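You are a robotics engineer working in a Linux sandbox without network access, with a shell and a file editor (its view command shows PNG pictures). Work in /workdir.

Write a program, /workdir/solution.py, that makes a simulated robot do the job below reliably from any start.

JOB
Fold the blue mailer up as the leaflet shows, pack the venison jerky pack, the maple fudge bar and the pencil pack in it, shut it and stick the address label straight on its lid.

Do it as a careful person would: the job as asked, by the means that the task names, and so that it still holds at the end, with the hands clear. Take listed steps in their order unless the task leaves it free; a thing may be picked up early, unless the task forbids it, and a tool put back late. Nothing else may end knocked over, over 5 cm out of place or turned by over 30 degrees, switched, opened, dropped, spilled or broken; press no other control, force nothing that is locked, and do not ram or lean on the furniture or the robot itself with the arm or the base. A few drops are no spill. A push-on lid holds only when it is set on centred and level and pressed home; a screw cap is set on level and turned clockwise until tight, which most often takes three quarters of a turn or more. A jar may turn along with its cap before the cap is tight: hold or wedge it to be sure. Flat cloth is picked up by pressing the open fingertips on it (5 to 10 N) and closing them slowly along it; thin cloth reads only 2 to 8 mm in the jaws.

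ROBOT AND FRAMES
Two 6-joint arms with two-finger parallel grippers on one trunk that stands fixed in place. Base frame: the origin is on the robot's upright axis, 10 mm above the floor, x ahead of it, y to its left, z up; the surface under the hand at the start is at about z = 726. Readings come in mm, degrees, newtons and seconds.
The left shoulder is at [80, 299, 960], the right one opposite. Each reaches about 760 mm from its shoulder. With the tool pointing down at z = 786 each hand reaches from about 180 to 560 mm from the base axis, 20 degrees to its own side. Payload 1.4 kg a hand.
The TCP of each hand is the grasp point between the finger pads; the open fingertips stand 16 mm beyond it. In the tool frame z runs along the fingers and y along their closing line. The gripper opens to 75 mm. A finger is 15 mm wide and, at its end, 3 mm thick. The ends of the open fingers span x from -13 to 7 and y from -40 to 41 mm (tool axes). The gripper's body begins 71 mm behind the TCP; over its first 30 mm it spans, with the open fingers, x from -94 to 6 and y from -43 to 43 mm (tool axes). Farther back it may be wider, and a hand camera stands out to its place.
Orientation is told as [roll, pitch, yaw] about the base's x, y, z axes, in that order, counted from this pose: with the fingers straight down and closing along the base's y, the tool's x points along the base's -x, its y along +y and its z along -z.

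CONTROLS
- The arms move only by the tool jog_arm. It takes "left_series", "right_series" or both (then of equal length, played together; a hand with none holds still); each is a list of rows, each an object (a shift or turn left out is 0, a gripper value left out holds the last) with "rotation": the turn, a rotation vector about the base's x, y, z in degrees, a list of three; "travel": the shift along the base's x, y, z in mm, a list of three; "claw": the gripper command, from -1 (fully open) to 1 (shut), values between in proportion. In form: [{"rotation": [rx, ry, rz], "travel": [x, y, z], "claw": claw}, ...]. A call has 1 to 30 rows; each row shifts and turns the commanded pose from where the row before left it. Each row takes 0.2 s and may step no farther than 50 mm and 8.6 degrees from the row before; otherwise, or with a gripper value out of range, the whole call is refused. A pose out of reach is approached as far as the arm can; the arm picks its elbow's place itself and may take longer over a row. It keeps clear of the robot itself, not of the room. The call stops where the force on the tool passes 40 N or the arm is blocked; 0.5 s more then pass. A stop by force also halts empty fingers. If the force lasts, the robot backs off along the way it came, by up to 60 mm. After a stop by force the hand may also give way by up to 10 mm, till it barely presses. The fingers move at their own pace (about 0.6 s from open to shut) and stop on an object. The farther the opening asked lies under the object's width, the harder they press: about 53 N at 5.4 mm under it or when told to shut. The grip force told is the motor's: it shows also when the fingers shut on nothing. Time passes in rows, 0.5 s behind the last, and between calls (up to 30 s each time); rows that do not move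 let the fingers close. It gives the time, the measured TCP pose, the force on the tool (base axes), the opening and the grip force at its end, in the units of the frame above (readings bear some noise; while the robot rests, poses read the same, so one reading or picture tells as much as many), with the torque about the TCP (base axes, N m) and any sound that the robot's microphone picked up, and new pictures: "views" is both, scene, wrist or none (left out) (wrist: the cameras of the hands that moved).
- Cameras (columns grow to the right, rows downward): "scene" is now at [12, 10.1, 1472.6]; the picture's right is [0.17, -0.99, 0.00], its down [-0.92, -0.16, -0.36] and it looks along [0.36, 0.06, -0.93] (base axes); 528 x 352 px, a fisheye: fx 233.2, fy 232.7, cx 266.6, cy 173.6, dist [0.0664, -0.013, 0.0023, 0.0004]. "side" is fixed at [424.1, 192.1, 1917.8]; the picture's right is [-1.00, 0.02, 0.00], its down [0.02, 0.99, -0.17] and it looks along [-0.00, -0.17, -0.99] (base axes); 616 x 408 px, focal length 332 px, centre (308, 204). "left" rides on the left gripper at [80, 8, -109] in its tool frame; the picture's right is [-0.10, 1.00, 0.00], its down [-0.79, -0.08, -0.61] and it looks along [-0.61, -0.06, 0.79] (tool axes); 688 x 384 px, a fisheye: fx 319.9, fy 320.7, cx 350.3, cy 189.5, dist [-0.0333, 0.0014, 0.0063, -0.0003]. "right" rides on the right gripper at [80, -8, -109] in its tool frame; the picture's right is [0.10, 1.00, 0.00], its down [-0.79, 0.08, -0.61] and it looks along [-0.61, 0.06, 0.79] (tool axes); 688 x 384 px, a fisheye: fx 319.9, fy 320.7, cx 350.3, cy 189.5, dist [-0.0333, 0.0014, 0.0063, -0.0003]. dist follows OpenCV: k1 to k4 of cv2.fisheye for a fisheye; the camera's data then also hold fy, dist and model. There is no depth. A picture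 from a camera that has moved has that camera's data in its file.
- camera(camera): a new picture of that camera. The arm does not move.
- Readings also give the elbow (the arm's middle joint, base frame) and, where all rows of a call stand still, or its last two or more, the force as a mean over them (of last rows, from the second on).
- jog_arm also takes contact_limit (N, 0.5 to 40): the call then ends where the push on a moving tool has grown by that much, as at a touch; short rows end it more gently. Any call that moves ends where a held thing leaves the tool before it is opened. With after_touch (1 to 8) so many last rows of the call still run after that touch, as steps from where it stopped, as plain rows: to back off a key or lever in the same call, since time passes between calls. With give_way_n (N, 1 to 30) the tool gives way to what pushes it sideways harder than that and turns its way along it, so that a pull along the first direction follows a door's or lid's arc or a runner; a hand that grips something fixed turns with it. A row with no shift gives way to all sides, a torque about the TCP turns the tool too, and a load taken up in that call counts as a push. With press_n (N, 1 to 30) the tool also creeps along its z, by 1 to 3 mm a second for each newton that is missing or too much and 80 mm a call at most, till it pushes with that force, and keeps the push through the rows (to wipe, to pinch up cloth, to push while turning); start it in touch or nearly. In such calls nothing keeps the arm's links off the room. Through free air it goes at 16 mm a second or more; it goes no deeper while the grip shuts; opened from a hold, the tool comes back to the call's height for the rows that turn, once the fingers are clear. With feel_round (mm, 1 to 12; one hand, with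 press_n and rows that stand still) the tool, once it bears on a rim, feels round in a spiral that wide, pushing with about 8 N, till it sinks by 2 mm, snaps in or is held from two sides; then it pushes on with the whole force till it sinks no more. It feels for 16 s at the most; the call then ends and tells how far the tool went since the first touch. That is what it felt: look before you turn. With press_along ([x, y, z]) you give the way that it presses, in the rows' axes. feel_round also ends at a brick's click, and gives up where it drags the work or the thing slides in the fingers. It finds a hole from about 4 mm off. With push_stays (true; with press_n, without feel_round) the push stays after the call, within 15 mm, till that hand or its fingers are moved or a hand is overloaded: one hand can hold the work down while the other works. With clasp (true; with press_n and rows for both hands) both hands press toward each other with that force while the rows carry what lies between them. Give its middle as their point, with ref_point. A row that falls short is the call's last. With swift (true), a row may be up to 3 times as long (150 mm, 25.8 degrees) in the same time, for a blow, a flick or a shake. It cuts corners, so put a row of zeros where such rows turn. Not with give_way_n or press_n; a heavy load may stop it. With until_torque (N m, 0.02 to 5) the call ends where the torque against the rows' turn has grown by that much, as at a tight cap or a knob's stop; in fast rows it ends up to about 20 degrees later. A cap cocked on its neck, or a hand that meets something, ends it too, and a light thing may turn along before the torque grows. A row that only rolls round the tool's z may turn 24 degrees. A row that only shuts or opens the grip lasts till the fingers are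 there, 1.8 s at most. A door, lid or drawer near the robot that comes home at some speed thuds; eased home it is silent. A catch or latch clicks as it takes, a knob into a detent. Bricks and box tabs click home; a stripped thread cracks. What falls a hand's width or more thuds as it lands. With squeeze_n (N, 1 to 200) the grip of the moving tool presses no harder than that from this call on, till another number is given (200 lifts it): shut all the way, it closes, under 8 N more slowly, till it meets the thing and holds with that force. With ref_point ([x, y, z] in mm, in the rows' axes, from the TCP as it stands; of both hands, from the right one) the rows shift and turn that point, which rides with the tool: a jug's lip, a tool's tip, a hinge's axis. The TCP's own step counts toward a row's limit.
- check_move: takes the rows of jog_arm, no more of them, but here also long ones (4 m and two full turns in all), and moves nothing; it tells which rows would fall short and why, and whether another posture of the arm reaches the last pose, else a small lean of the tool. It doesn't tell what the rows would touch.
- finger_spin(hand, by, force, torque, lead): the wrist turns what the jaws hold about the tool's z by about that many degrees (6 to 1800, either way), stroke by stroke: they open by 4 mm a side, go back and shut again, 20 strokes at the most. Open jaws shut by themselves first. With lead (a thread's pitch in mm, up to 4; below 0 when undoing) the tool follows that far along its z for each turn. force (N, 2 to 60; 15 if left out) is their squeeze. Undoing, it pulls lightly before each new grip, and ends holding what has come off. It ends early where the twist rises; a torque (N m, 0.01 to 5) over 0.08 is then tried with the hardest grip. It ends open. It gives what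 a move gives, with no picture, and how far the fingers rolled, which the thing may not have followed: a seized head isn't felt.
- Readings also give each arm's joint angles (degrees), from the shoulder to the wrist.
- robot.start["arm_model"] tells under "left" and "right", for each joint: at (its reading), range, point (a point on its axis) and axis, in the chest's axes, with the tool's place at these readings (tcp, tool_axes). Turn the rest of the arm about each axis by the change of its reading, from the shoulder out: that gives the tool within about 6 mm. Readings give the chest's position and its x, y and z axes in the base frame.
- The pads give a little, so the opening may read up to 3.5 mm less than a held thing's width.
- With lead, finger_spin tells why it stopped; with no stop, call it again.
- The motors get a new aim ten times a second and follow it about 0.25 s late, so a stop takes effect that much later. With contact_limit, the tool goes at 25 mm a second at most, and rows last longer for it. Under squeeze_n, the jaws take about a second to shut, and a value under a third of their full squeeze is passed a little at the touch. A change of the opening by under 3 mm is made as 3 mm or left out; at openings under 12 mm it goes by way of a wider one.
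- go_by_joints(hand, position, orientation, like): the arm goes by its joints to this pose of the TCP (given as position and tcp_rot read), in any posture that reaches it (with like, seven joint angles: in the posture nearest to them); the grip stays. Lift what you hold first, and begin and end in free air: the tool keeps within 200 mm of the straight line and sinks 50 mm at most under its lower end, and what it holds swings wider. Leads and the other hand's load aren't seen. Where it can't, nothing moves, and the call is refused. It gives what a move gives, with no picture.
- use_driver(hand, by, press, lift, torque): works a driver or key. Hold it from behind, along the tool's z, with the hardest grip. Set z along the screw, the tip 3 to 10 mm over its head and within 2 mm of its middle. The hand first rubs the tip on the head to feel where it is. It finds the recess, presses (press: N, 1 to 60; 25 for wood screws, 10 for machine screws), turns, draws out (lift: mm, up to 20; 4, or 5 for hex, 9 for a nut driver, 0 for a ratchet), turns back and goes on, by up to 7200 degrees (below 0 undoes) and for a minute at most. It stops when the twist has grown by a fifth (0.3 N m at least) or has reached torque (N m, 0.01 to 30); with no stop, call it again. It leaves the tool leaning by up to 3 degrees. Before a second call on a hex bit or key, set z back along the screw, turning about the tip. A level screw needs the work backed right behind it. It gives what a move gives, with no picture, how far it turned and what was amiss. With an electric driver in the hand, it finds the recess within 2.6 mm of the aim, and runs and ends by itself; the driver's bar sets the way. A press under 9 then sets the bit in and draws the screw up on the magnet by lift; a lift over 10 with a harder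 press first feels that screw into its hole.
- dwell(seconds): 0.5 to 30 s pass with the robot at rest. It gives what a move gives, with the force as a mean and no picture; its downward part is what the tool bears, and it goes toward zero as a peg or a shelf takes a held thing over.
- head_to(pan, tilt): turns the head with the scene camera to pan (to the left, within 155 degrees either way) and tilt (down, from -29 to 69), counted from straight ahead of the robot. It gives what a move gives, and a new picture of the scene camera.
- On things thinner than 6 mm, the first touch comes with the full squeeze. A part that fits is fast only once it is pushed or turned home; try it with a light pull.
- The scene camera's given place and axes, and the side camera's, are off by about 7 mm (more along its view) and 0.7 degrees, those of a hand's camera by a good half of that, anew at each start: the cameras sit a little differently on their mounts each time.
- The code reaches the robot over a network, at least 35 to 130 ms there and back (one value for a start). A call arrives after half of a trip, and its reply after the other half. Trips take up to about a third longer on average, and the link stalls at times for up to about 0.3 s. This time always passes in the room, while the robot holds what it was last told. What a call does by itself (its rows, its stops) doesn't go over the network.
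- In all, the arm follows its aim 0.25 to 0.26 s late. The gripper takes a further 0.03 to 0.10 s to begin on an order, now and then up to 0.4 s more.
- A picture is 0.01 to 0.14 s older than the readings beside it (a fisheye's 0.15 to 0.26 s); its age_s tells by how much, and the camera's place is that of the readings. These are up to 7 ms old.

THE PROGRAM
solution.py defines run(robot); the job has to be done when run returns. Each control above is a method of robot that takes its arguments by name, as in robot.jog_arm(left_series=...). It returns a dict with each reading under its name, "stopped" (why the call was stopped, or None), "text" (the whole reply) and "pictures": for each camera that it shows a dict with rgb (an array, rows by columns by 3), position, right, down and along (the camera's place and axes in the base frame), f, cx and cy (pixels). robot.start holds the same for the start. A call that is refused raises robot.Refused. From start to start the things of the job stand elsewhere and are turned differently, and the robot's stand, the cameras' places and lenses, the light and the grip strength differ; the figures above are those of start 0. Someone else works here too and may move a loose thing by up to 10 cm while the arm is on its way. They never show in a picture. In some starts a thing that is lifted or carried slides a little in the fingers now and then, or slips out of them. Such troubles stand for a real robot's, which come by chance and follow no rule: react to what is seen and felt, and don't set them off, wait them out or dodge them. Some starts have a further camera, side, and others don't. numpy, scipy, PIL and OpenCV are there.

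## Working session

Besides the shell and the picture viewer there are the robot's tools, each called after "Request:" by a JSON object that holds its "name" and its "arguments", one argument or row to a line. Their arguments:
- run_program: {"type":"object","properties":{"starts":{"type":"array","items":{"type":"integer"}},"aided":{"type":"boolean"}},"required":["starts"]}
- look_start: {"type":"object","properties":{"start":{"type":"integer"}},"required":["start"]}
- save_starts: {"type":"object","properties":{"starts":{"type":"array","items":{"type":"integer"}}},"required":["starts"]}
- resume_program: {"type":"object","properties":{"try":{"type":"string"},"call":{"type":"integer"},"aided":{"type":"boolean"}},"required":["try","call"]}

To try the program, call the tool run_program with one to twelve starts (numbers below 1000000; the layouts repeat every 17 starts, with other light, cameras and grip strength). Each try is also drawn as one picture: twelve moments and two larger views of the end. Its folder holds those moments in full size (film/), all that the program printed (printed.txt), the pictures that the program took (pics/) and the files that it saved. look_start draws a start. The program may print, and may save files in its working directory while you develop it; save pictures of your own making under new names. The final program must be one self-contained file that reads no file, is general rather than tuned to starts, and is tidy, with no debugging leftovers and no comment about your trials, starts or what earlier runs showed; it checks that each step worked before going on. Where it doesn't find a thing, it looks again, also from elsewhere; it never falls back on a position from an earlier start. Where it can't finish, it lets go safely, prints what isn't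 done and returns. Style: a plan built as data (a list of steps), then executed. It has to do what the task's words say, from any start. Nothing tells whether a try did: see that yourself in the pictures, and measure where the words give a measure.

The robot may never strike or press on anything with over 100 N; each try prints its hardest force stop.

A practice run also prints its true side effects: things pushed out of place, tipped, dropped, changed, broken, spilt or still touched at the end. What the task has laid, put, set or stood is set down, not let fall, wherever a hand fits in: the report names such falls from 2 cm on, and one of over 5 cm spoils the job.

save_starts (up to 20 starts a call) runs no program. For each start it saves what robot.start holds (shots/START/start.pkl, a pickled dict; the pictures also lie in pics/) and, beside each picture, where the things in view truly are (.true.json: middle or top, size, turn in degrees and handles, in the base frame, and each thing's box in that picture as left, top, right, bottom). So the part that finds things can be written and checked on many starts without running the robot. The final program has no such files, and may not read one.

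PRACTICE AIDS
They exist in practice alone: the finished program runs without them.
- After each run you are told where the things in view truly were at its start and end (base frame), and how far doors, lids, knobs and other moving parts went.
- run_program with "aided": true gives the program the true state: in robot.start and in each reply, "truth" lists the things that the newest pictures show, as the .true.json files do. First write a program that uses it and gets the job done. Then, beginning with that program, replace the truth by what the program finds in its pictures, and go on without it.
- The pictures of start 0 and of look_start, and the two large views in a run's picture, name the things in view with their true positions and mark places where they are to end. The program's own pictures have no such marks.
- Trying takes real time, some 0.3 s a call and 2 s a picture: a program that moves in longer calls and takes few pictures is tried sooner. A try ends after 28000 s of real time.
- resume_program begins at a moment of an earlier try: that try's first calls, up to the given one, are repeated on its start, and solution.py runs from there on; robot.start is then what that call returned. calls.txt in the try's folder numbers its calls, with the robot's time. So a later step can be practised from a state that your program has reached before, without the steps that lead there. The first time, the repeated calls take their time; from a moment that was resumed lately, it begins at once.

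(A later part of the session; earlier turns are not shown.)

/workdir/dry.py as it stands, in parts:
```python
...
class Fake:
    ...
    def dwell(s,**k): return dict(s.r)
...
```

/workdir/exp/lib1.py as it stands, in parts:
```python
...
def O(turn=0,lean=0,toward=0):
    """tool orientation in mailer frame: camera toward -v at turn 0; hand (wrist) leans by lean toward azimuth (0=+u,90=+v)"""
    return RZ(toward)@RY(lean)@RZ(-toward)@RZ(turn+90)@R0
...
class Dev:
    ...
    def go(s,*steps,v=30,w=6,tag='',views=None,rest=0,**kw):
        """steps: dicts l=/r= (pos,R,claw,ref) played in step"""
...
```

View /workdir/v/a.png

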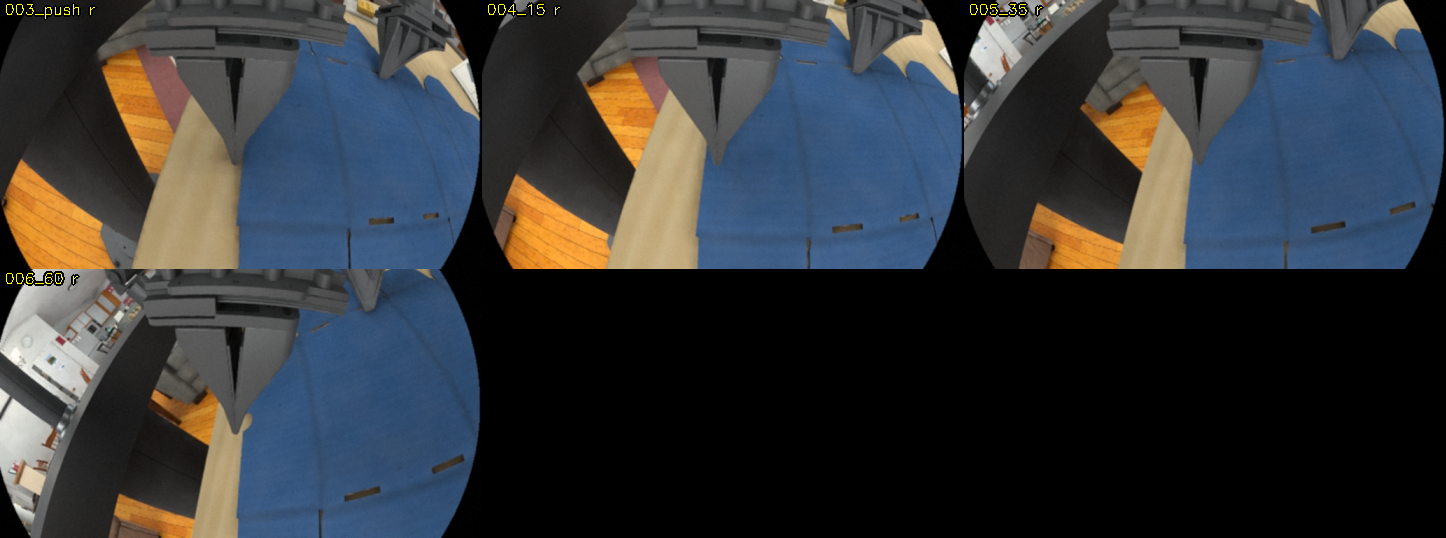

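```bash
cd /workdir && ls && cat exp/lib1.py
```

```text
__pycache__
cal.pkl
dry.py
exp
fit0.py
fit1.py
fit2.py
fit3.py
kin.py
mk.sh
mont.py
pics
runs
shots
show.py
solution.py
start0
v
vis0.py
import numpy as np, json, pickle
from scipy.spatial.transform import Rotation as Rot
np.set_printoptions(precision=1,suppress=True,linewidth=200)
R0=np.diag([-1.,1,-1])
def rpy2R(rpy): return Rot.from_euler('xyz',rpy,degrees=True).as_matrix()@R0
def R2rpy(R): return Rot.from_matrix(R@R0).as_euler('xyz',degrees=True)
def rod(a,t):
    K=np.array([[0,-a[2],a[1]],[a[2],0,-a[0]],[-a[1],a[0],0]])
    return np.eye(3)+np.sin(t)*K+(1-np.cos(t))*K@K
def RX(a): return rod([1,0,0],np.radians(a))
def RY(a): return rod([0,1,0],np.radians(a))
def RZ(a): return rod([0,0,1],np.radians(a))
def rv(R): return Rot.from_matrix(R).as_rotvec(degrees=True)
def log(*a):
    with open('log.txt','a') as f: print(*a,file=f)
class Arm:
    J=[0,1,3,4,5,6]
    def __init__(s,m,chest):
        s.at=np.array(m['at'])[s.J]; s.rng=np.array(m['range'])[s.J]; s.pt=np.array(m['point'])[s.J]+chest
        s.ax=np.array(m['axis'])[s.J]; s.ax/=np.linalg.norm(s.ax,axis=1)[:,None]
        s.tcp=np.array(m['tcp'])+chest; s.R=Rot.from_matrix(np.array(m['tool_axes']).T).as_matrix(); s.off=np.zeros(6)
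    def fk(s,q,full=False):
        R=np.eye(3); t=np.zeros(3); P=[];A=[]
        for i in range(6):
            P.append(R@s.pt[i]+t);A.append(R@s.ax[i])
            Ri=rod(s.ax[i],np.radians(q[i]-s.at[i]))
            t=t+R@(s.pt[i]-Ri@s.pt[i]); R=R@Ri
        if full: return R@s.tcp+t,R@s.R,np.array(P),np.array(A)
        return R@s.tcp+t,R@s.R
    def ik(s,p,R,q0=None,it=60):
        q=np.array(q0 if q0 is not None else [0,35,95,45,90,0],float)
        for k in range(it):
            pp,RR,P,A=s.fk(q,True)
            e=np.r_[p-pp,200*Rot.from_matrix(R@RR.T).as_rotvec()]
            if np.abs(e).max()<0.03: break
            Jm=np.vstack([np.cross(A,pp-P).T,200*A.T])
            dq=np.degrees(np.linalg.solve(Jm.T@Jm+25*np.eye(6),Jm.T@e))
            q=q+dq*min(1,25/np.abs(dq).max())
        m=np.minimum(q-s.rng[:,0],s.rng[:,1]-q).min()
        if np.abs(e).max()>0.5: m=-99
        return q,m
    def dq(s,q):
        p,R,P,Ax=s.fk(q,True)
        cm=[(P[1]+P[2])/2,(P[2]+P[3])/2,(P[3]+P[4])/2,P[5],P[5]+R[:,2]*50]; m=[1.4,1.0,0.47,0.4,0.7]
        t=np.zeros(6)
        for j in range(1,6):
            for k in range(j-1,5): t[j]+=np.cross(cm[k]-P[j],[0,0,-9.81e-3*m[k]])@Ax[j]
        return s.off+t*[0,0.05,0.08,0.5,0,0]+np.tanh(t/0.05)*[0,0,0,0.11,0.05,0]
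def O(turn=0,lean=0,toward=0):
    """tool orientation in mailer frame: camera toward -v at turn 0; hand (wrist) leans by lean toward azimuth (0=+u,90=+v)"""
    return RZ(toward)@RY(lean)@RZ(-toward)@RZ(turn+90)@R0
TIP=np.array([0,0,16.])
HS=('left','right')
class Dev:
    def __init__(s,robot):
        s.robot=robot; s.r=robot.start; s.n=0; s.T={}; s.k=0
        s.A={h:Arm(CAL['model'][h],np.array(CAL['chest'])) for h in HS}
        for h in HS: s.A[h].off=np.array(CAL[h][:6])
        s.c=np.array(CAL['c']); s.M=RZ(CAL['yaw'])
        s.cmd={}; s.goal={}; s.q={}; s.ref={h:TIP for h in HS}
        for h in HS: s.sync(h)
        if s.r['t']==0:
            for h in HS: s.cmd[h]=(s.cmd[h][0],R0)
        s.truth()
    def frame(s,c=None,yaw=None):
        t=s.T['blue mailer']; s.c=np.r_[t['centre'][:2] if c is None else c,s.c[2]]; s.M=RZ(t['yaw'] if yaw is None else yaw)
    def read(s,h): return np.array(s.r[h+'_position']),rpy2R(s.r[h+'_tcp_rot'])
    def true(s,h):
        A=s.A[h]; q=np.array(s.r[h+'_joint angles'])[A.J]; p,R=s.read(h)
        pa,Ra=A.fk(q); pb,Rb=A.fk(q+A.dq(q)); return p+pb-pa,Rb@Ra.T@R
    def at(s,h):
        p,R=s.true(h); return (p+R@s.ref[h]-s.c)@s.M
    def sync(s,h): s.cmd[h]=s.read(h); s.goal[h]=s.true(h); s.q[h]=np.array(s.r[h+'_joint angles'])[Arm.J]
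    def tocmd(s,h,p,R):
        A=s.A[h]; q,m=A.ik(p,R,s.q[h])
        if m<2: log('   margin',h,m,q)
        if m>-99: s.q[h]=q
        q=s.q[h]; pa,Ra=A.fk(q); pb,Rb=A.fk(q-A.dq(q)); return p+pb-pa,Rb@Ra.T@R
    def go(s,*steps,v=30,w=6,tag='',views=None,rest=0,**kw):
        """steps: dicts l=/r= (pos,R,claw,ref) played in step"""
        rows={h:[] for h in HS}; used=set()
        for st in steps:
            seg={}; n=st.get('n',1)
            for h in HS:
                if h[0] not in st: continue
                used.add(h); wp=tuple(st[h[0]])+(None,)*4
                if wp[3] is not None: s.ref[h]=np.array(wp[3],float)
                p0,Ra=s.goal[h]; p0=p0+Ra@s.ref[h]
                p=p0 if wp[0] is None else s.c+s.M@np.array(wp[0],float)
                R=Ra if wp[1] is None else s.M@wp[1]; r=rv(R@Ra.T)
                n=max(n,int(max(np.linalg.norm(p-p0)/st.get('v',v),np.linalg.norm(r)/w)-1e-6)+1)
                seg[h]=(p0,Ra,p,r,wp[2])
            for h in HS:
                if h not in seg: rows[h]+=[{}]*n; continue
                p0,Ra,p,r,claw=seg[h]
                for i in range(1,n+1):
                    R=Rot.from_rotvec(r*i/n,degrees=True).as_matrix()@Ra; s.goal[h]=(p0+(p-p0)*i/n-R@s.ref[h],R)
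                    c=s.tocmd(h,*s.goal[h])
                    row={'travel':(c[0]-s.cmd[h][0]).tolist(),'rotation':rv(c[1]@s.cmd[h][1].T).tolist()}; s.cmd[h]=c
                    if claw is not None and i==1: row['claw']=1-2*claw/75
                    rows[h].append(row)
        for h in used: rows[h]+=[{}]*rest
        n=max(len(rows[h]) for h in used)
        for i in range(0,n,30):
            k=dict(kw)
            if views and i+30>=n: k['views']=views
            hs=HS if 'views' in k and not kw else used
            s.r=s.robot.jog_arm(**{h+'_series':(rows[h]+[{}]*rest)[:n][i:i+30] for h in hs},**k); s.n+=1
            if s.r['stopped'] or 'out of reach' in s.r['text']: break
        s.report(tag,sorted(used))
        if s.r['stopped'] or 'out of reach' in s.r['text']:
            for h in used: s.sync(h)
        return s.r
    def report(s,tag,hands):
        for h in hands:
            g=(s.goal[h][0]+s.goal[h][1]@s.ref[h]-s.c)@s.M
            log(s.n,'t%.0f'%s.r['t'],tag,h[0],'at',s.at(h),'err',s.at(h)-g,'F',np.array(s.r[h+'_ft_force'])@s.M,'g',s.r[h+'_grip_width'])
        ex=[l[:150] for l in s.r['text'].split('\n') if not l.startswith(('t:','left_','right_','chest','head pan','stops so')) and 'allow a turn' not in l]
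        if ex: log('    !!',ex)
        t=s.truth()
        if t: log('    ',t)
        if s.r.get('pictures'):
            s.k+=1; log('     pic',s.k)
            pickle.dump(dict(s.r),open('s%03d_%s.pkl'%(s.k,tag),'wb'))
        with open('state.txt','a') as f: print(s.n,repr(dict(cmd={h:[x.tolist() for x in s.cmd[h]] for h in HS},goal={h:[x.tolist() for x in s.goal[h]] for h in HS},c=s.c.tolist(),M=s.M.tolist(),n=s.n)),file=f)
    def restore(s,S):
        s.cmd={h:tuple(map(np.array,S['cmd'][h])) for h in HS}; s.goal={h:tuple(map(np.array,S['goal'][h])) for h in HS}; s.c=np.array(S['c']); s.M=np.array(S['M']); s.n=S['n']
    def truth(s):
        out=[]
        for t in s.r.get('truth') or []:
            old=s.T.get(t['name'],{}); s.T[t['name']]=t
            if 'now' in t and abs(t['now']-old.get('now',0))>0.5: out.append('%s=%.0f'%(''.join(w[0] for w in t['name'].split()[2:]),t['now']))
            if 'tilt' in t and old and any(t[k]!=old[k] for k in ('centre','yaw','tilt')): out.insert(0,'%s%s y%s t%s'%(t['name'][:6],t['centre'],t['yaw'],t['tilt']))
        return ' '.join(out)
    def cam(s,c='side',tag=''):
        r=s.robot.camera(camera=c); s.n+=1
        s.r={**s.r,**r}; s.r['text']=''; s.report(tag,[]); return r
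def L(*a,**k): return dict(l=a,**k)
def R(*a,**k): return dict(r=a,**k)
```

```bash
cd /workdir && cat exp/e1.py && cat mk.sh dry.py show.py && cat kin.py vis0.py
```

```text
def run(robot):
    d=Dev(robot)
    U=50
    d.go(dict(l=([-130,0,60],O(),0),r=([130,0,60],O(),0)),dict(l=([-130,0,10],),r=([130,0,10],)),dict(l=([-130,0,-1],),r=([130,0,-1],),v=5),dict(l=([-130,50,-1],),r=([130,50,-1],),v=8),tag='drag',views='wrist')
    d.go(dict(l=([-130,50,60],),r=([130,50,60],)),views='wrist')
    log(robot.check_move(right_series=[{'travel':[-20,0,0]}]*12))
    log(robot.check_move(right_series=[{'travel':[0,20,0]}]*12)['text'])
    log(robot.check_move(right_series=[{'travel':[0,240,0]}])['text'])
    d.frame()
    d.go(dict(r=([U,-60,150],O(90),0),l=([-80,30,60],O(0,30,180),0)),R([U,-138,40]),tag='a')
    d.go(dict(l=([-80,30,10],),r=([U,-138,15],O(90,8,-90))),L([-80,30,-10],v=5),tag='press',rest=2)
    def P(a,r,n=0):
        a=np.radians(a); return [U,-59-r*np.cos(a)-n*np.sin(a),1.5+r*np.sin(a)-n*np.cos(a)]
    d.go(R([U,-136,8]),R([U,-135,-1.5],v=5),R(),tag='down')
    d.go(R([U,-121,0],v=5),R(),tag='push',views='wrist')
    d.go(*[R(P(a,62),O(90,8-a*0.8,-90)) for a in range(5,16,5)],tag='15',views='wrist')
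    d.go(*[R(P(a,62),O(90,8-a*0.8,-90)) for a in range(20,36,5)],tag='35',views='wrist')
    d.go(*[R(P(a,65),O(90,8-a*0.8,-90)) for a in range(40,61,5)],tag='60',views='wrist')
    d.go(R(P(60,90)),tag='rel',views='wrist')
    if d.T['blue mailer front wall']['now']<8 and d.r['t']!=7: return
    d.go(R([U+40,-140,60],O(90,45,0)),R([U,-140,7]),tag='dn',views='wrist')
    d.go(R([U,-125,7]),v=8)
    for A in (90,90,120,135):
        d.go(*[R(P(a,58,3),O(90,45,0)) for a in range(15,A+1,15)],rest=2,tag='to%d'%A,views='wrist')
        d.go(*[R(P(a,58,3)) for a in range(A-15,10,-15)],rest=2,tag='rel',views='wrist')
    robot.dwell(seconds=30)
    d.go(R(),tag='wait',views='wrist')
    d.go(*[R(P(a,58,3)) for a in range(15,A+1,15)],rest=2,tag='to%d'%A,views='wrist')
    robot.dwell(seconds=30)
    d.go(*[R(P(a,58,3)) for a in range(A-15,10,-15)],rest=2,tag='rel',views='wrist')
#!/bin/bash
cat "$@" > /workdir/solution.py; python3 -m py_compile /workdir/solution.py
import sys,pickle,runpy,os,numpy as np,json,glob
from scipy.spatial.transform import Rotation as Rot
sys.path.insert(0,'/workdir'); import kin
st=int(sys.argv[1]); os.makedirs('/tmp/dry',exist_ok=True); os.chdir('/tmp/dry'); os.system('rm -f /tmp/dry/*')
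class Fake:
    class Refused(Exception): pass
    def __init__(s):
        s.start=pickle.load(open(f'/workdir/shots/{st}/start.pkl','rb')); s.A=kin.load(st); s.r=dict(s.start); s.r['pictures']={}
        s.start['truth']=[t for f in glob.glob(f'/workdir/shots/{st}/pics/*.true.json') for t in json.load(open(f))['things']]
    def jog_arm(s,**k):
        for h in ('left','right'):
            if h+'_series' not in k: continue
            p=np.array(s.r[h+'_position']);R=kin.rpy2R(s.r[h+'_tcp_rot']);q=np.array(s.r[h+'_joint angles'])[kin.Arm.J]
            for row in k[h+'_series']:
                assert np.linalg.norm(row.get('travel',0))<=50 and np.linalg.norm(row.get('rotation',0))<=8.6,row
                p=p+row.get('travel',0);R=Rot.from_rotvec(row.get('rotation',[0,0,0]),degrees=True).as_matrix()@R
                q2,m=s.A[h].ik(p,R,q)
                if m>-99:q=q2
            s.r[h+'_position']=p.tolist();s.r[h+'_tcp_rot']=kin.R2rpy(R).tolist();s.r[h+'_joint angles']=np.insert(q,2,0).tolist()
        s.r['text']='';s.r['t']+=1; return dict(s.r)
    def dwell(s,**k): return dict(s.r)
    camera=head_to=dwell
try: runpy.run_path('/workdir/solution.py')['run'](Fake())
except KeyError as e: print('KeyError',e)
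L=open('log.txt').read().split('\n'); n=0
for i,l in enumerate(L):
    if 'margin' in l and 'margin' not in L[i+1]: print(l,L[i+1][:30])
import sys,cv2,numpy as np,glob,os,pickle
# show.py run cols scale spec...   spec = index:cam[,cam]  (cam l r s d)
run=sorted(glob.glob(f'/workdir/runs/{sys.argv[1]}*'))[-1]; cols=int(sys.argv[2]); sc=float(sys.argv[3])
N={'l':'left','r':'right','s':'scene','d':'side'}
ims=[]
for sp in sys.argv[4:]:
    k,cs=sp.split(':')
    fs=sorted(glob.glob(f'{run}/s{int(k):03d}_*.pkl')) if k.isdigit() else sorted(glob.glob(f'{run}/s???_{k}.pkl'))
    for f in fs:
      d=pickle.load(open(f,'rb'))
      for c in cs:
        p=d['pictures'].get(N[c.lower()])
        if p is None: continue
        im=np.ascontiguousarray(p['rgb'][:,:,::-1])
        if c in 'lr': im=cv2.rotate(im,1)
        if c=='s': im=cv2.resize(im[90:282,92:436],(688,384),interpolation=cv2.INTER_CUBIC)
        if c=='d': im=cv2.resize(im[108:300,136:480],(688,384),interpolation=cv2.INTER_CUBIC)
        im=cv2.resize(im,None,fx=sc,fy=sc,interpolation=cv2.INTER_CUBIC if sc>1 else cv2.INTER_AREA)
        b=os.path.basename(f)[1:-4]+' '+c
        cv2.putText(im,b,(4,14),0,0.5,(0,0,0),3);cv2.putText(im,b,(4,14),0,0.5,(0,255,255),1)
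        ims.append(im)
H=max(i.shape[0] for i in ims);W=max(i.shape[1] for i in ims)
rows=(len(ims)+cols-1)//cols
M=np.zeros((rows*H,cols*W,3),np.uint8)
for k,im in enumerate(ims):
    M[k//cols*H:k//cols*H+im.shape[0],k%cols*W:k%cols*W+im.shape[1]]=im
cv2.imwrite('/workdir/v/a.png',M)
import numpy as np, pickle
from scipy.spatial.transform import Rotation as Rot
R0=np.diag([-1.,1,-1])
def rpy2R(rpy): return Rot.from_euler('xyz',rpy,degrees=True).as_matrix()@R0
def R2rpy(R): return Rot.from_matrix(R@R0).as_euler('xyz',degrees=True)
def rod(a,t):
    K=np.array([[0,-a[2],a[1]],[a[2],0,-a[0]],[-a[1],a[0],0]])
    return np.eye(3)+np.sin(t)*K+(1-np.cos(t))*K@K
class Arm:
    J=[0,1,3,4,5,6]
    def __init__(s,m,chest):
        s.at=np.array(m['at'])[s.J]; s.rng=np.array(m['range'])[s.J]; s.pt=np.array(m['point'])[s.J]+chest
        s.ax=np.array(m['axis'])[s.J]; s.ax/=np.linalg.norm(s.ax,axis=1)[:,None]
        s.tcp=np.array(m['tcp'])+chest; s.R=Rot.from_matrix(np.array(m['tool_axes']).T).as_matrix()
    def fk(s,q,full=False):
        R=np.eye(3); t=np.zeros(3); P=[];A=[]
        for i in range(6):
            P.append(R@s.pt[i]+t);A.append(R@s.ax[i])
            Ri=rod(s.ax[i],np.radians(q[i]-s.at[i]))
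            t=t+R@(s.pt[i]-Ri@s.pt[i]); R=R@Ri
        if full: return R@s.tcp+t,R@s.R,np.array(P),np.array(A)
        return R@s.tcp+t,R@s.R
    def ik(s,p,R,q0=None,it=60):
        q=np.array(q0 if q0 is not None else [0,35,95,45,90,0],float)
        for k in range(it):
            pp,RR,P,A=s.fk(q,True)
            e=np.r_[p-pp,200*Rot.from_matrix(R@RR.T).as_rotvec()]
            if np.abs(e).max()<0.05: break
            Jm=np.vstack([np.cross(A,pp-P).T,200*A.T])
            dq=np.degrees(np.linalg.solve(Jm.T@Jm+25*np.eye(6),Jm.T@e))
            q=q+dq*min(1,25/np.abs(dq).max())
        m=np.minimum(q-s.rng[:,0],s.rng[:,1]-q).min()
        if np.abs(e).max()>0.5: m=-99
        return q,m
def load(i=0):
    d=pickle.load(open(f'/workdir/shots/{i}/start.pkl','rb'))
    return {h:Arm(d['arm_model'][h],np.array(d['chest position'])) for h in ('left','right')}
import numpy as np, cv2, json, pickle, glob
from scipy.spatial.transform import Rotation as Rot
def loadpic(f):
    p=json.load(open(f[:-4]+'.json')); p['rgb']=cv2.imread(f)[:,:,::-1].copy(); return p
def camR(p): return np.array([p['right'],p['down'],p['along']],float).T
def projc(p,X):
    r=np.hypot(X[...,0],X[...,1])+1e-9
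    if p.get('model')=='fisheye':
        t=np.arctan2(r,X[...,2]); k=p['dist']; t2=t*t
        s=t*(1+t2*(k[0]+t2*(k[1]+t2*(k[2]+t2*k[3]))))/r
    else: s=1/X[...,2]
    return np.stack([p['cx']+p['f']*s*X[...,0],p['cy']+p.get('fy',p['f'])*s*X[...,1]],-1)
def proj(p,P): return projc(p,(P-np.array(p['position']))@camR(p))
def rect(p,c,yaw,ur,vr,z,s=2):
    u,v=np.meshgrid(np.arange(ur[0],ur[1],1/s),np.arange(vr[1],vr[0],-1/s))
    a=np.radians(yaw)
    P=np.stack([c[0]+u*np.cos(a)-v*np.sin(a),c[1]+u*np.sin(a)+v*np.cos(a),u*0+z],-1)
    q=proj(p,P).astype(np.float32)
    return cv2.remap(p['rgb'],q[...,0],q[...,1],cv2.INTER_CUBIC)
```

View /workdir/start0/pics/000_scene.png

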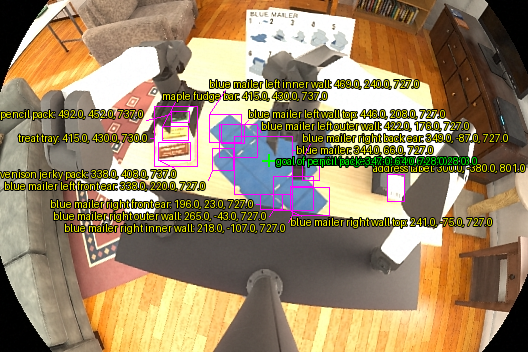

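```bash
cd /workdir && ls runs runs/014* && cat runs/014*/log.txt | head -60 && cat fit0.py fit2.py | head -200
```

```text
runs:
002_start11
003_start11
004_start11
005_start11
006_start11
006_start16
006_start3
007_start11
008_start11
009_start11
010_start11
011_start11
012_start11
013_start11
014_start11

runs/014_start11:
calls.txt
film
film.png
log.txt
pics
printed.txt
s001_drag.pkl
s002_.pkl
s003_push.pkl
s004_15.pkl
s005_35.pkl
s006_60.pkl
s007_rel.pkl
solution.py
state.txt
1 t6 drag l at [-131.3   39.7    3.5] err [ -1.3 -10.3   4.5] F [-2.6 -4.5  5.3] g 0.0
1 t6 drag r at [130.8  38.5   2.7] err [  0.8 -11.5   3.7] F [ 1.4 -5.9  4.5] g 0.0
     blue m[383.0, -3.0, 727.0] y-89.0 t0
     pic 1
2 t8  l at [-128.9   50.    56.6] err [ 1.1  0.  -3.4] F [ 0.6  0.4 -1.1] g 0.0
2 t8  r at [128.4  49.4  57.4] err [-1.6 -0.6 -2.6] F [ 0.2 -0.7 -1.9] g 0.0
     blue m[384.0, -3.0, 727.0] y-89.0 t0
     pic 2
{'stopped': None, 'text': "right hand would fall short: row 12 (row 12: the arm would meet the robot's body; short by 8.0 mm and 0.0 degrees; no clear posture reaches the last pose from here)", 'right hand would fall short': "row 12 (row 12: the arm would meet the robot's body; short by 8.0 mm and 0.0 degrees; no clear posture reaches the last pose from here)", 'truth': [{'name': 'blue mailer', 'centre': [384.0, -3.0, 727.0], 'size': [196.0, 118.0, 3.0], 'yaw': -89.0, 'tilt': 0, 'foot_top_z': [726.0, 729.0]}, {'name': 'venison jerky pack', 'centre': [437.0, 415.0, 738.0], 'size': [118.0, 46.0, 16.0], 'yaw': -109.0, 'tilt': 0, 'foot_top_z': [730.0, 746.0]}, {'name': 'blue mailer inside', 'top': [388.0, -3.0, 729.0], 'size': [152.0, 91.0], 'yaw': -89.0}, {'name': 'maple fudge bar', 'centre': [512.0, 386.0, 738.0], 'size': [100.0, 42.0, 16.0], 'yaw': -111.0, 'tilt': 0, 'foot_top_z':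 [730.0, 746.0]}, {'name': 'pencil pack', 'centre': [586.0, 357.0, 738.0], 'size': [95.0, 46.0, 16.0], 'yaw': -113.0, 'tilt': 0, 'foot_top_z': [730.0, 746.0]}, {'name': 'address label', 'centre': [381.0, -385.0, 801.0], 'size': [62.0, 85.0, 0.0], 'yaw': -88.0, 'tilt': 0, 'foot_top_z': [800.0, 801.0]}, {'name': 'blue mailer left outer wall', 'centre': [382.0, 132.0, 727.0], 'moves': 'turns', 'axis': [1.0, 0.01, 0.0], 'pivot': [382.0, 95.0, 727.0], 'now': 0.0, 'shut_open': [90.0, 0.0]}, {'name': 'blue mailer right outer wall', 'centre': [386.0, -138.0, 727.0], 'moves': 'turns', 'axis': [-1.0, -0.01, 0.0], 'pivot': [385.0, -102.0, 727.0], 'now': -0.0, 'shut_open': [90.0, 0.0]}, {'name': 'blue mailer left wall top', 'centre': [381.0, 172.0, 727.0], 'moves': 'turns', 'axis': [1.0, 0.01, 0.0], 'pivot': [381.0, 168.0, 727.0], 'now': 0.0, 'shut_open': [90.0, 0.0]}, {'name': 'blue mailer right wall top', 'centre': [386.0, -178.0, 727.0], 'moves': 'turns', 'axis': [-1.0, -0.01, 0.0], 'pivot': [386.0, -175.0, 727.0], 'now': 0.0, 'shut_open': [90.0, 0.0]}, {'name': 'blue mailer left back ear', 'centre': [476.0, 119.0, 727.0], 'handles': [[472.0, 140.0, 727.0]], 'moves': 'turns', 'axis': [1.0, 0.01, 0.0], 'pivot': [479.0, 93.0, 727.0], 'now': 0.0, 'shut_open': [90.0, 0.0]}, {'name': 'blue mailer right back ear', 'centre': [480.0, -123.0, 727.0], 'handles': [[476.0, -144.0, 727.0]], 'moves': 'turns', 'axis': [-1.0, -0.01, 0.0], 'pivot': [481.0, -97.0, 727.0], 'now': 0.0, 'shut_open': [90.0, 0.0]}, {'name': 'blue mailer left inner wall', 'centre': [381.0, 211.0, 727.0], 'handles': [[380.0, 239.0, 727.0]], 'moves': 'turns', 'axis': [1.0, 0.01, 0.0], 'pivot': [381.0, 175.0, 727.0], 'now': 0.0, 'shut_open': [90.0, 0.0]}, {'name': 'blue mailer right inner wall', 'centre': [387.0, -217.0, 727.0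], 'handles': [[387.0, -246.0, 727.0]], 'moves': 'turns', 'axis': [-1.0, -0.01, 0.0], 'pivot': [386.0, -181.0, 727.0], 'now': 0.0, 'shut_open': [90.0, 0.0]}, {'name': 'blue mailer left front ear', 'centre': [288.0, 117.0, 727.0], 'handles': [[291.0, 137.0, 727.0]], 'moves': 'turns', 'axis': [1.0, 0.01, 0.0], 'pivot': [286.0, 90.0, 727.0], 'now': 0.0, 'shut_open': [90.0, 0.0]}, {'name': 'blue mailer right front ear', 'centre': [291.0, -126.0, 727.0], 'handles': [[296.0, -147.0, 727.0]], 'moves': 'turns', 'axis': [-1.0, -0.01, 0.0], 'pivot': [289.0, -100.0, 727.0], 'now': 0.0, 'shut_open': [90.0, 0.0]}], 'pictures': {}}
right hand would fall short: row 7, 8, 9, 10, 11, 12 (row 7: the arm would meet the other arm; short by 17.0 mm and 0.0 degrees; no clear posture reaches the last pose from here)
right hand would fall short: row 1 (row 1: the arm would meet the other arm; short by 119.0 mm and 0.0 degrees; no clear posture reaches the last pose from here)
3 t12 a l at [-80.7  29.8  59.6] err [-0.7 -0.2 -0.4] F [-0.3 -3.5  1. ] g 0.0
3 t12 a r at [  51.1 -136.8   39.5] err [ 1.1  1.2 -0.5] F [-0.3  0.7  1.8] g 0.0
4 t15 press l at [-75.8  28.5   2.4] err [ 4.2 -1.5 12.4] F [-7.2 -1.2 18.2] g 0.0
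4 t15 press r at [  51.5 -138.3   14.7] err [ 1.5 -0.3 -0.3] F [ 0.7 -0.4  2.3] g 0.0
     blue m[384.0, -6.0, 727.0] y-89.0 t0
5 t16 down r at [  51.  -136.8    1.2] err [ 1.  -1.8  2.7] F [-0.2 -1.3  9.3] g 0.0
6 t17 push r at [  51.9 -135.2    1.1] err [  1.9 -14.2   1.1] F [-0.1 -7.1 10.8] g 0.0
     pic 3
7 t19 15 r at [  49.9 -118.5   17.4] err [-0.1  0.4 -0.2] F [ 3.1 -2.7  2.1] g 0.0
     blue m[386.0, -8.0, 727.0] y-88.0 t0 fw=1
     pic 4
8 t20 35 r at [  50.7 -109.5   37.8] err [0.7 0.3 0.7] F [ 2.4 -4.2  1.4] g 0.0
     pic 5
   margin right -1.2286934101518767 [ 39.8  64.8  59.1  89.2  66.2 -58.3]
9 t22 60 r at [ 51.1 -93.3  56.1] err [ 1.1 -1.8 -1.7] F [ 2.8 -3.7  0.2] g 0.0
     pic 6
   margin right -1.2404932107963873 [ 40.8  59.8  63.7  89.2  65.7 -57.4]
10 t22 rel r at [  51.9 -105.3   75.8] err [ 1.9 -1.3 -3.6] F [-3.3  5.2 -2.2] g 0.0
     pic 7
from vis0 import *
from scipy.optimize import least_squares
from scipy.ndimage import map_coordinates
np.set_printoptions(precision=1,suppress=True,linewidth=200)
HALF=[(0,-120.5),(6,-122.3),(10,-127),(11,-131.5),(97,-131.5),(97,-129),(124,-129),(150,-114),(150,-59),(178,-59),(178,-55),(247,-55),(247,55),(178,55),(178,59),(150,59),(150,114),(124,129),(97,129),(97,136),(120,149),(137,166),(150,185),(150,220),(90,241),(89,246.5),(83,246.5),(83,293),(78,305),(65,311),(0,311)]
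def samples(HALF,step=5):
    P=np.array(HALF+[(-u,v) for u,v in HALF[-2:0:-1]],float)
    S=[];N=[]
    for a,b in zip(P,np.roll(P,-1,0)):
        L=np.linalg.norm(b-a)
        if L<9: continue
        t=(b-a)/L
        for s in np.linspace(3,L-3,max(2,int(L/step))):
            q=a+s*t
            if abs(q[0])>240 and 19<abs(q[1])<45: continue
            S.append(q);N.append([t[1],-t[0]])
    return np.c_[S,np.zeros(len(S))],np.c_[N,np.zeros(len(S))]
def fit(p,C,R,S,N,ranges=(30,20,10,5,4)):
    im=cv2.GaussianBlur(p['rgb'].astype(np.float32),(0,0),0.6)
    ch=(im[...,2]-im[...,0])/(im[...,2]+im[...,0]+20)
    H,W=ch.shape
    for rg in ranges:
        P=S.copy(); facing=((C-P)*N).sum(1)>0; P[:,2]=np.where(facing,-1.5,1.5)
        q=projc(p,(P-C)@R); T=np.c_[-N[:,1],N[:,0],N[:,2]]
        t=projc(p,(P+T-C)@R)-q; t/=np.linalg.norm(t,axis=1)[:,None]; n=np.c_[t[:,1],-t[:,0]]
        n*=np.sign(((projc(p,(P+N-C)@R)-q)*n).sum(1))[:,None]
        s=np.arange(-rg-6,rg+6.1,0.5); Q=q[:,None]+s[None,:,None]*n[:,None]
        c=map_coordinates(ch,[Q[...,1],Q[...,0]],order=1); r=map_coordinates(im[...,0],[Q[...,1],Q[...,0]],order=1)
        g=np.gradient(r,axis=1)[:,12:-12]; ok=(c[:,:-24]>0.2)&(c[:,18:-6]<-0.05)&(r[:,18:-6]>r[:,:-24]+40)
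        gg=np.where(ok,g,0); k=gg.argmax(1); good=(gg.max(1)>5)&(q[:,0]>8)&(q[:,0]<W-8)&(q[:,1]>8)&(q[:,1]<H-8)&(k>0)&(k<g.shape[1]-1)
        i=np.nonzero(good)[0];k=k[i]
        a,b,cc=g[i,k-1],g[i,k],g[i,k+1]; off=s[12:-12][k]+0.5*np.clip(0.5*(a-cc)/np.minimum(a-2*b+cc,-1e-3),-1,1)
        tgt=q[i]+off[:,None]*n[i]
        def res(x): return ((projc(p,(P[i]-C-x[:3])@(Rot.from_rotvec(x[3:]/200).as_matrix()@R))-tgt)*n[i]).sum(1)
        o=least_squares(res,np.zeros(6),loss='cauchy',f_scale=rg/6)
        sc=((projc(p,(P+N-C)@R)-q)*n).sum(1)[i]
        C=C+o.x[:3];R=Rot.from_rotvec(o.x[3:]/200).as_matrix()@R
    return C,R,i,o.fun,sc,facing[i]
def truepose(things):
    PV={'back wall':(0,59),'front wall':(0,-59),'left inner wall':(-178,0),'right inner wall':(178,0),'left outer wall':(-98.2,0),'right outer wall':(98.2,0),'left wall top':(-171.2,0),'right wall top':(171.2,0)}
    A=[];B=[]
    for t in things.values():
        n=t['name'][12:]
        if n in PV: A.append(PV[n]);B.append(t['pivot'][:2])
    A=np.array(A)@[1,1j];B=np.array(B)@[1,1j]
    a=np.angle(((B-B.mean())*np.conj(A-A.mean())).sum()); c=B.mean()-A.mean()*np.exp(1j*a)
    return np.array([c.real,c.imag,np.mean(things['blue mailer']['foot_top_z'])]),np.degrees(a)
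if __name__=='__main__':
  S,N=samples(HALF); out=[]; acc=0;wacc=0
  for st in (11,16,3):
    D=[pickle.load(open(f,'rb')) for f in sorted(glob.glob(f'runs/006_start{st}/s*_cal.pkl'))]
    c,yaw=truepose({t['name']:t for d in D for t in d['truth']}); M=Rot.from_euler('z',yaw,degrees=True).as_matrix()
    for d in D:
        h=list(d['pictures'])[0];p=d['pictures'][h]
        C0=(p['position']-c)@M;R0=M.T@camR(p)
        C,R,i,f,sc,fa=fit(p,C0,R0,S,N)
        tipc=(np.array(d[h+'_position'])-p['position'])@camR(p)
        if st==11: print(st,h,len(i),'%.2f'%np.median(np.abs(f)),'dC',M@(C-C0),'dR',M@Rot.from_matrix(R@R0.T).as_rotvec(degrees=True),'dTCP',M@(C+R@tipc-C0-R0@tipc))
        out.append(dict(st=st,h=h,d={k:v for k,v in d.items() if k!='pictures'},p=p,C=M@C+c,R=M@R,n=len(i),med=np.median(np.abs(f))))
        pp=dict(p,position=C,right=R[:,0],down=R[:,1],along=R[:,2])
        im=rect(pp,[0,0],0,(-270,270),(-150,330),1.5,3).astype(float)
        ch=np.abs(im[...,2]-im[...,0])/(im[...,2]+im[...,0]+20)
        w=cv2.erode(cv2.morphologyEx((ch>0.12).astype(np.uint8),cv2.MORPH_CLOSE,np.ones((21,21))),np.ones((15,15))).astype(float)
        u,v=np.meshgrid(np.arange(-270,270,1/3),np.arange(330,-150,-1/3)); w*=(C[2]/((u-C[0])**2+(v-C[1])**2+C[2]**2)**1.5*3e4)**3
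        if np.median(np.abs(f))<0.6: acc=acc+im*w[...,None];wacc=wacc+w
  acc=acc+np.roll(acc[:,::-1],1,1);wacc=wacc+np.roll(wacc[:,::-1],1,1)
  im=(acc/(wacc[...,None]+1e-12)).astype(np.uint8)[:,:,::-1].copy(); cv2.imwrite('v/flat.png',im)
  P=np.array(HALF); cv2.polylines(im,[np.int32(np.c_[(P[:,0]+270)*3,(330-P[:,1])*3]*16)],False,(0,0,255),1,cv2.LINE_AA,4)
  cv2.imwrite('v/a.png',im[30:-30,780:]); pickle.dump(out,open('cal.pkl','wb'))
from fit0 import *
from kin import *
D=pickle.load(open('cal.pkl','rb'))
def grav(A,q):
    p,R,P,Ax=A.fk(q,True)
    cm=[(P[1]+P[2])/2,(P[2]+P[3])/2,(P[3]+P[4])/2,P[5],P[5]+R[:,2]*50]; m=[1.4,1.0,0.47,0.4,0.7]
    t=np.zeros(6)
    for j in range(1,6):
        for k in range(j-1,5): t[j]+=np.cross(cm[k]-P[j],[0,0,-9.81e-3*m[k]])@Ax[j]
    return t
for st in (11,16,3):
  for h in ('right','left'):
    A=load(st)[h]; O=[o for o in D if o['st']==st and o['h']==h]
    Q=[np.array(o['d'][h+'_joint angles'])[A.J] for o in O]; G=np.array([grav(A,q) for q in Q])
    def res(x,mode,pr=True):
        r=[]
        for o,q,g in zip(O,Q,G):
            pa,Ra=A.fk(q); dq=x[:6]+(x[12:18]*g if mode>0 else 0)+(x[18:24]*np.tanh(g/0.05) if mode>1 else 0)
            pb,Rb=A.fk(q+dq); dR=Rb@Ra.T; tcp=np.array(o['d'][h+'_position'])
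            Rc=camR(o['p']); tipc=(tcp-o['p']['position'])@Rc
            Rm=dR@Rc@Rot.from_rotvec(x[9:12],degrees=True).as_matrix(); Cm=tcp+pb-pa+dR@(o['p']['position']-tcp)+Rc@x[6:9]+x[24:27]
            r.append(np.r_[o['C']+o['R']@tipc-Cm-Rm@tipc,3*Rot.from_matrix(o['R']@Rm.T).as_rotvec(degrees=True)])
        if not pr: return np.array(r)
        return np.r_[np.ravel(r),x[:6]/4,x[6:9]/4,x[9:12]/0.6,x[12:18]/1,x[18:24]/2,x[24:27]/2]
    for mode in (0,1,2):
        o=least_squares(res,np.zeros(27),args=(mode,)); r=res(o.x,mode,False)
        np.set_printoptions(precision=2)
        print(st,h,mode,'rms',r.std(0)/[1,1,1,3,3,3],'\n   off',o.x[:6],'cam',o.x[6:12],'c',o.x[13:17],'b',o.x[21:23],'base',o.x[24:]) if mode==2 else print(st,h,mode,'rms',r.std(0)/[1,1,1,3,3,3])
```

```bash
cd /workdir && cat >> exp/lib1.py <<'EOF'
def S(p=None,lean=None,w=None,face=None,**k):
    """both hands mirrored; lean>0 outward; face: offset of ref point outward from TCP"""
    o=dict(k)
    for h,s in (('l',-1),('r',1)):
        o[h]=(None if p is None else [s*p[0],p[1],p[2]],None if lean is None else O(0,s*lean,0),w,None if face is None else [0,-s*face,16])
    return o
EOF
cat > exp/e2.py <<'EOF'
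def run(robot):
    d=Dev(robot); V=-88; W=50
    def P(a,r,n=0):
        a=np.radians(a); return [95+r*np.cos(a)+n*np.sin(a),V,1.5+r*np.sin(a)-n*np.cos(a)]
    d.go(S([156,V,60],6,W,W/2),tag='a')
    for A in (30,45,60):
        d.go(S([156,V,8],6),S([155,V,0.5],v=4),S(),tag='down')
        d.go(S([141,V,1.5],v=5),S(),tag='push')
        d.go(*[S(P(a,46),6-a*0.5) for a in np.arange(7.5,A+1,7.5)],tag='up%d'%A,views='wrist')
        d.go(S(P(A,75)),S([156,V,60],6),tag='rel',views='wrist')
        if d.T['blue mailer left front ear']['now']>12 and d.T['blue mailer right front ear']['now']>12: break
    else: return
    d.go(S([165,V,60],25,0,0),S([160,V,5]),S([148,V,5],v=5),tag='under',views='wrist')
    for A in (60,90,110):
        d.go(*[S(P(a,46,3),25-a*0.2) for a in range(10,A+1,10)],rest=2,tag='to%d'%A,views='wrist')
        d.go(*[S(P(a,46,3),25-a*0.2) for a in range(A-10,9,-10)],rest=2,tag='rel',views='wrist')
    robot.dwell(seconds=30)
    d.go(S(),tag='wait',views='wrist')
    d.go(*[S(P(a,46,3),25-a*0.2) for a in range(10,A+1,10)],rest=2,tag='to%d'%A,views='wrist')
    robot.dwell(seconds=30)
    d.go(*[S(P(a,46,3),25-a*0.2) for a in range(A-10,9,-10)],rest=2,tag='rel',views='wrist')
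EOF
./mk.sh exp/cal11.py exp/lib1.py exp/e2.py && python3 dry.py 11
```

```text
(no output)
```

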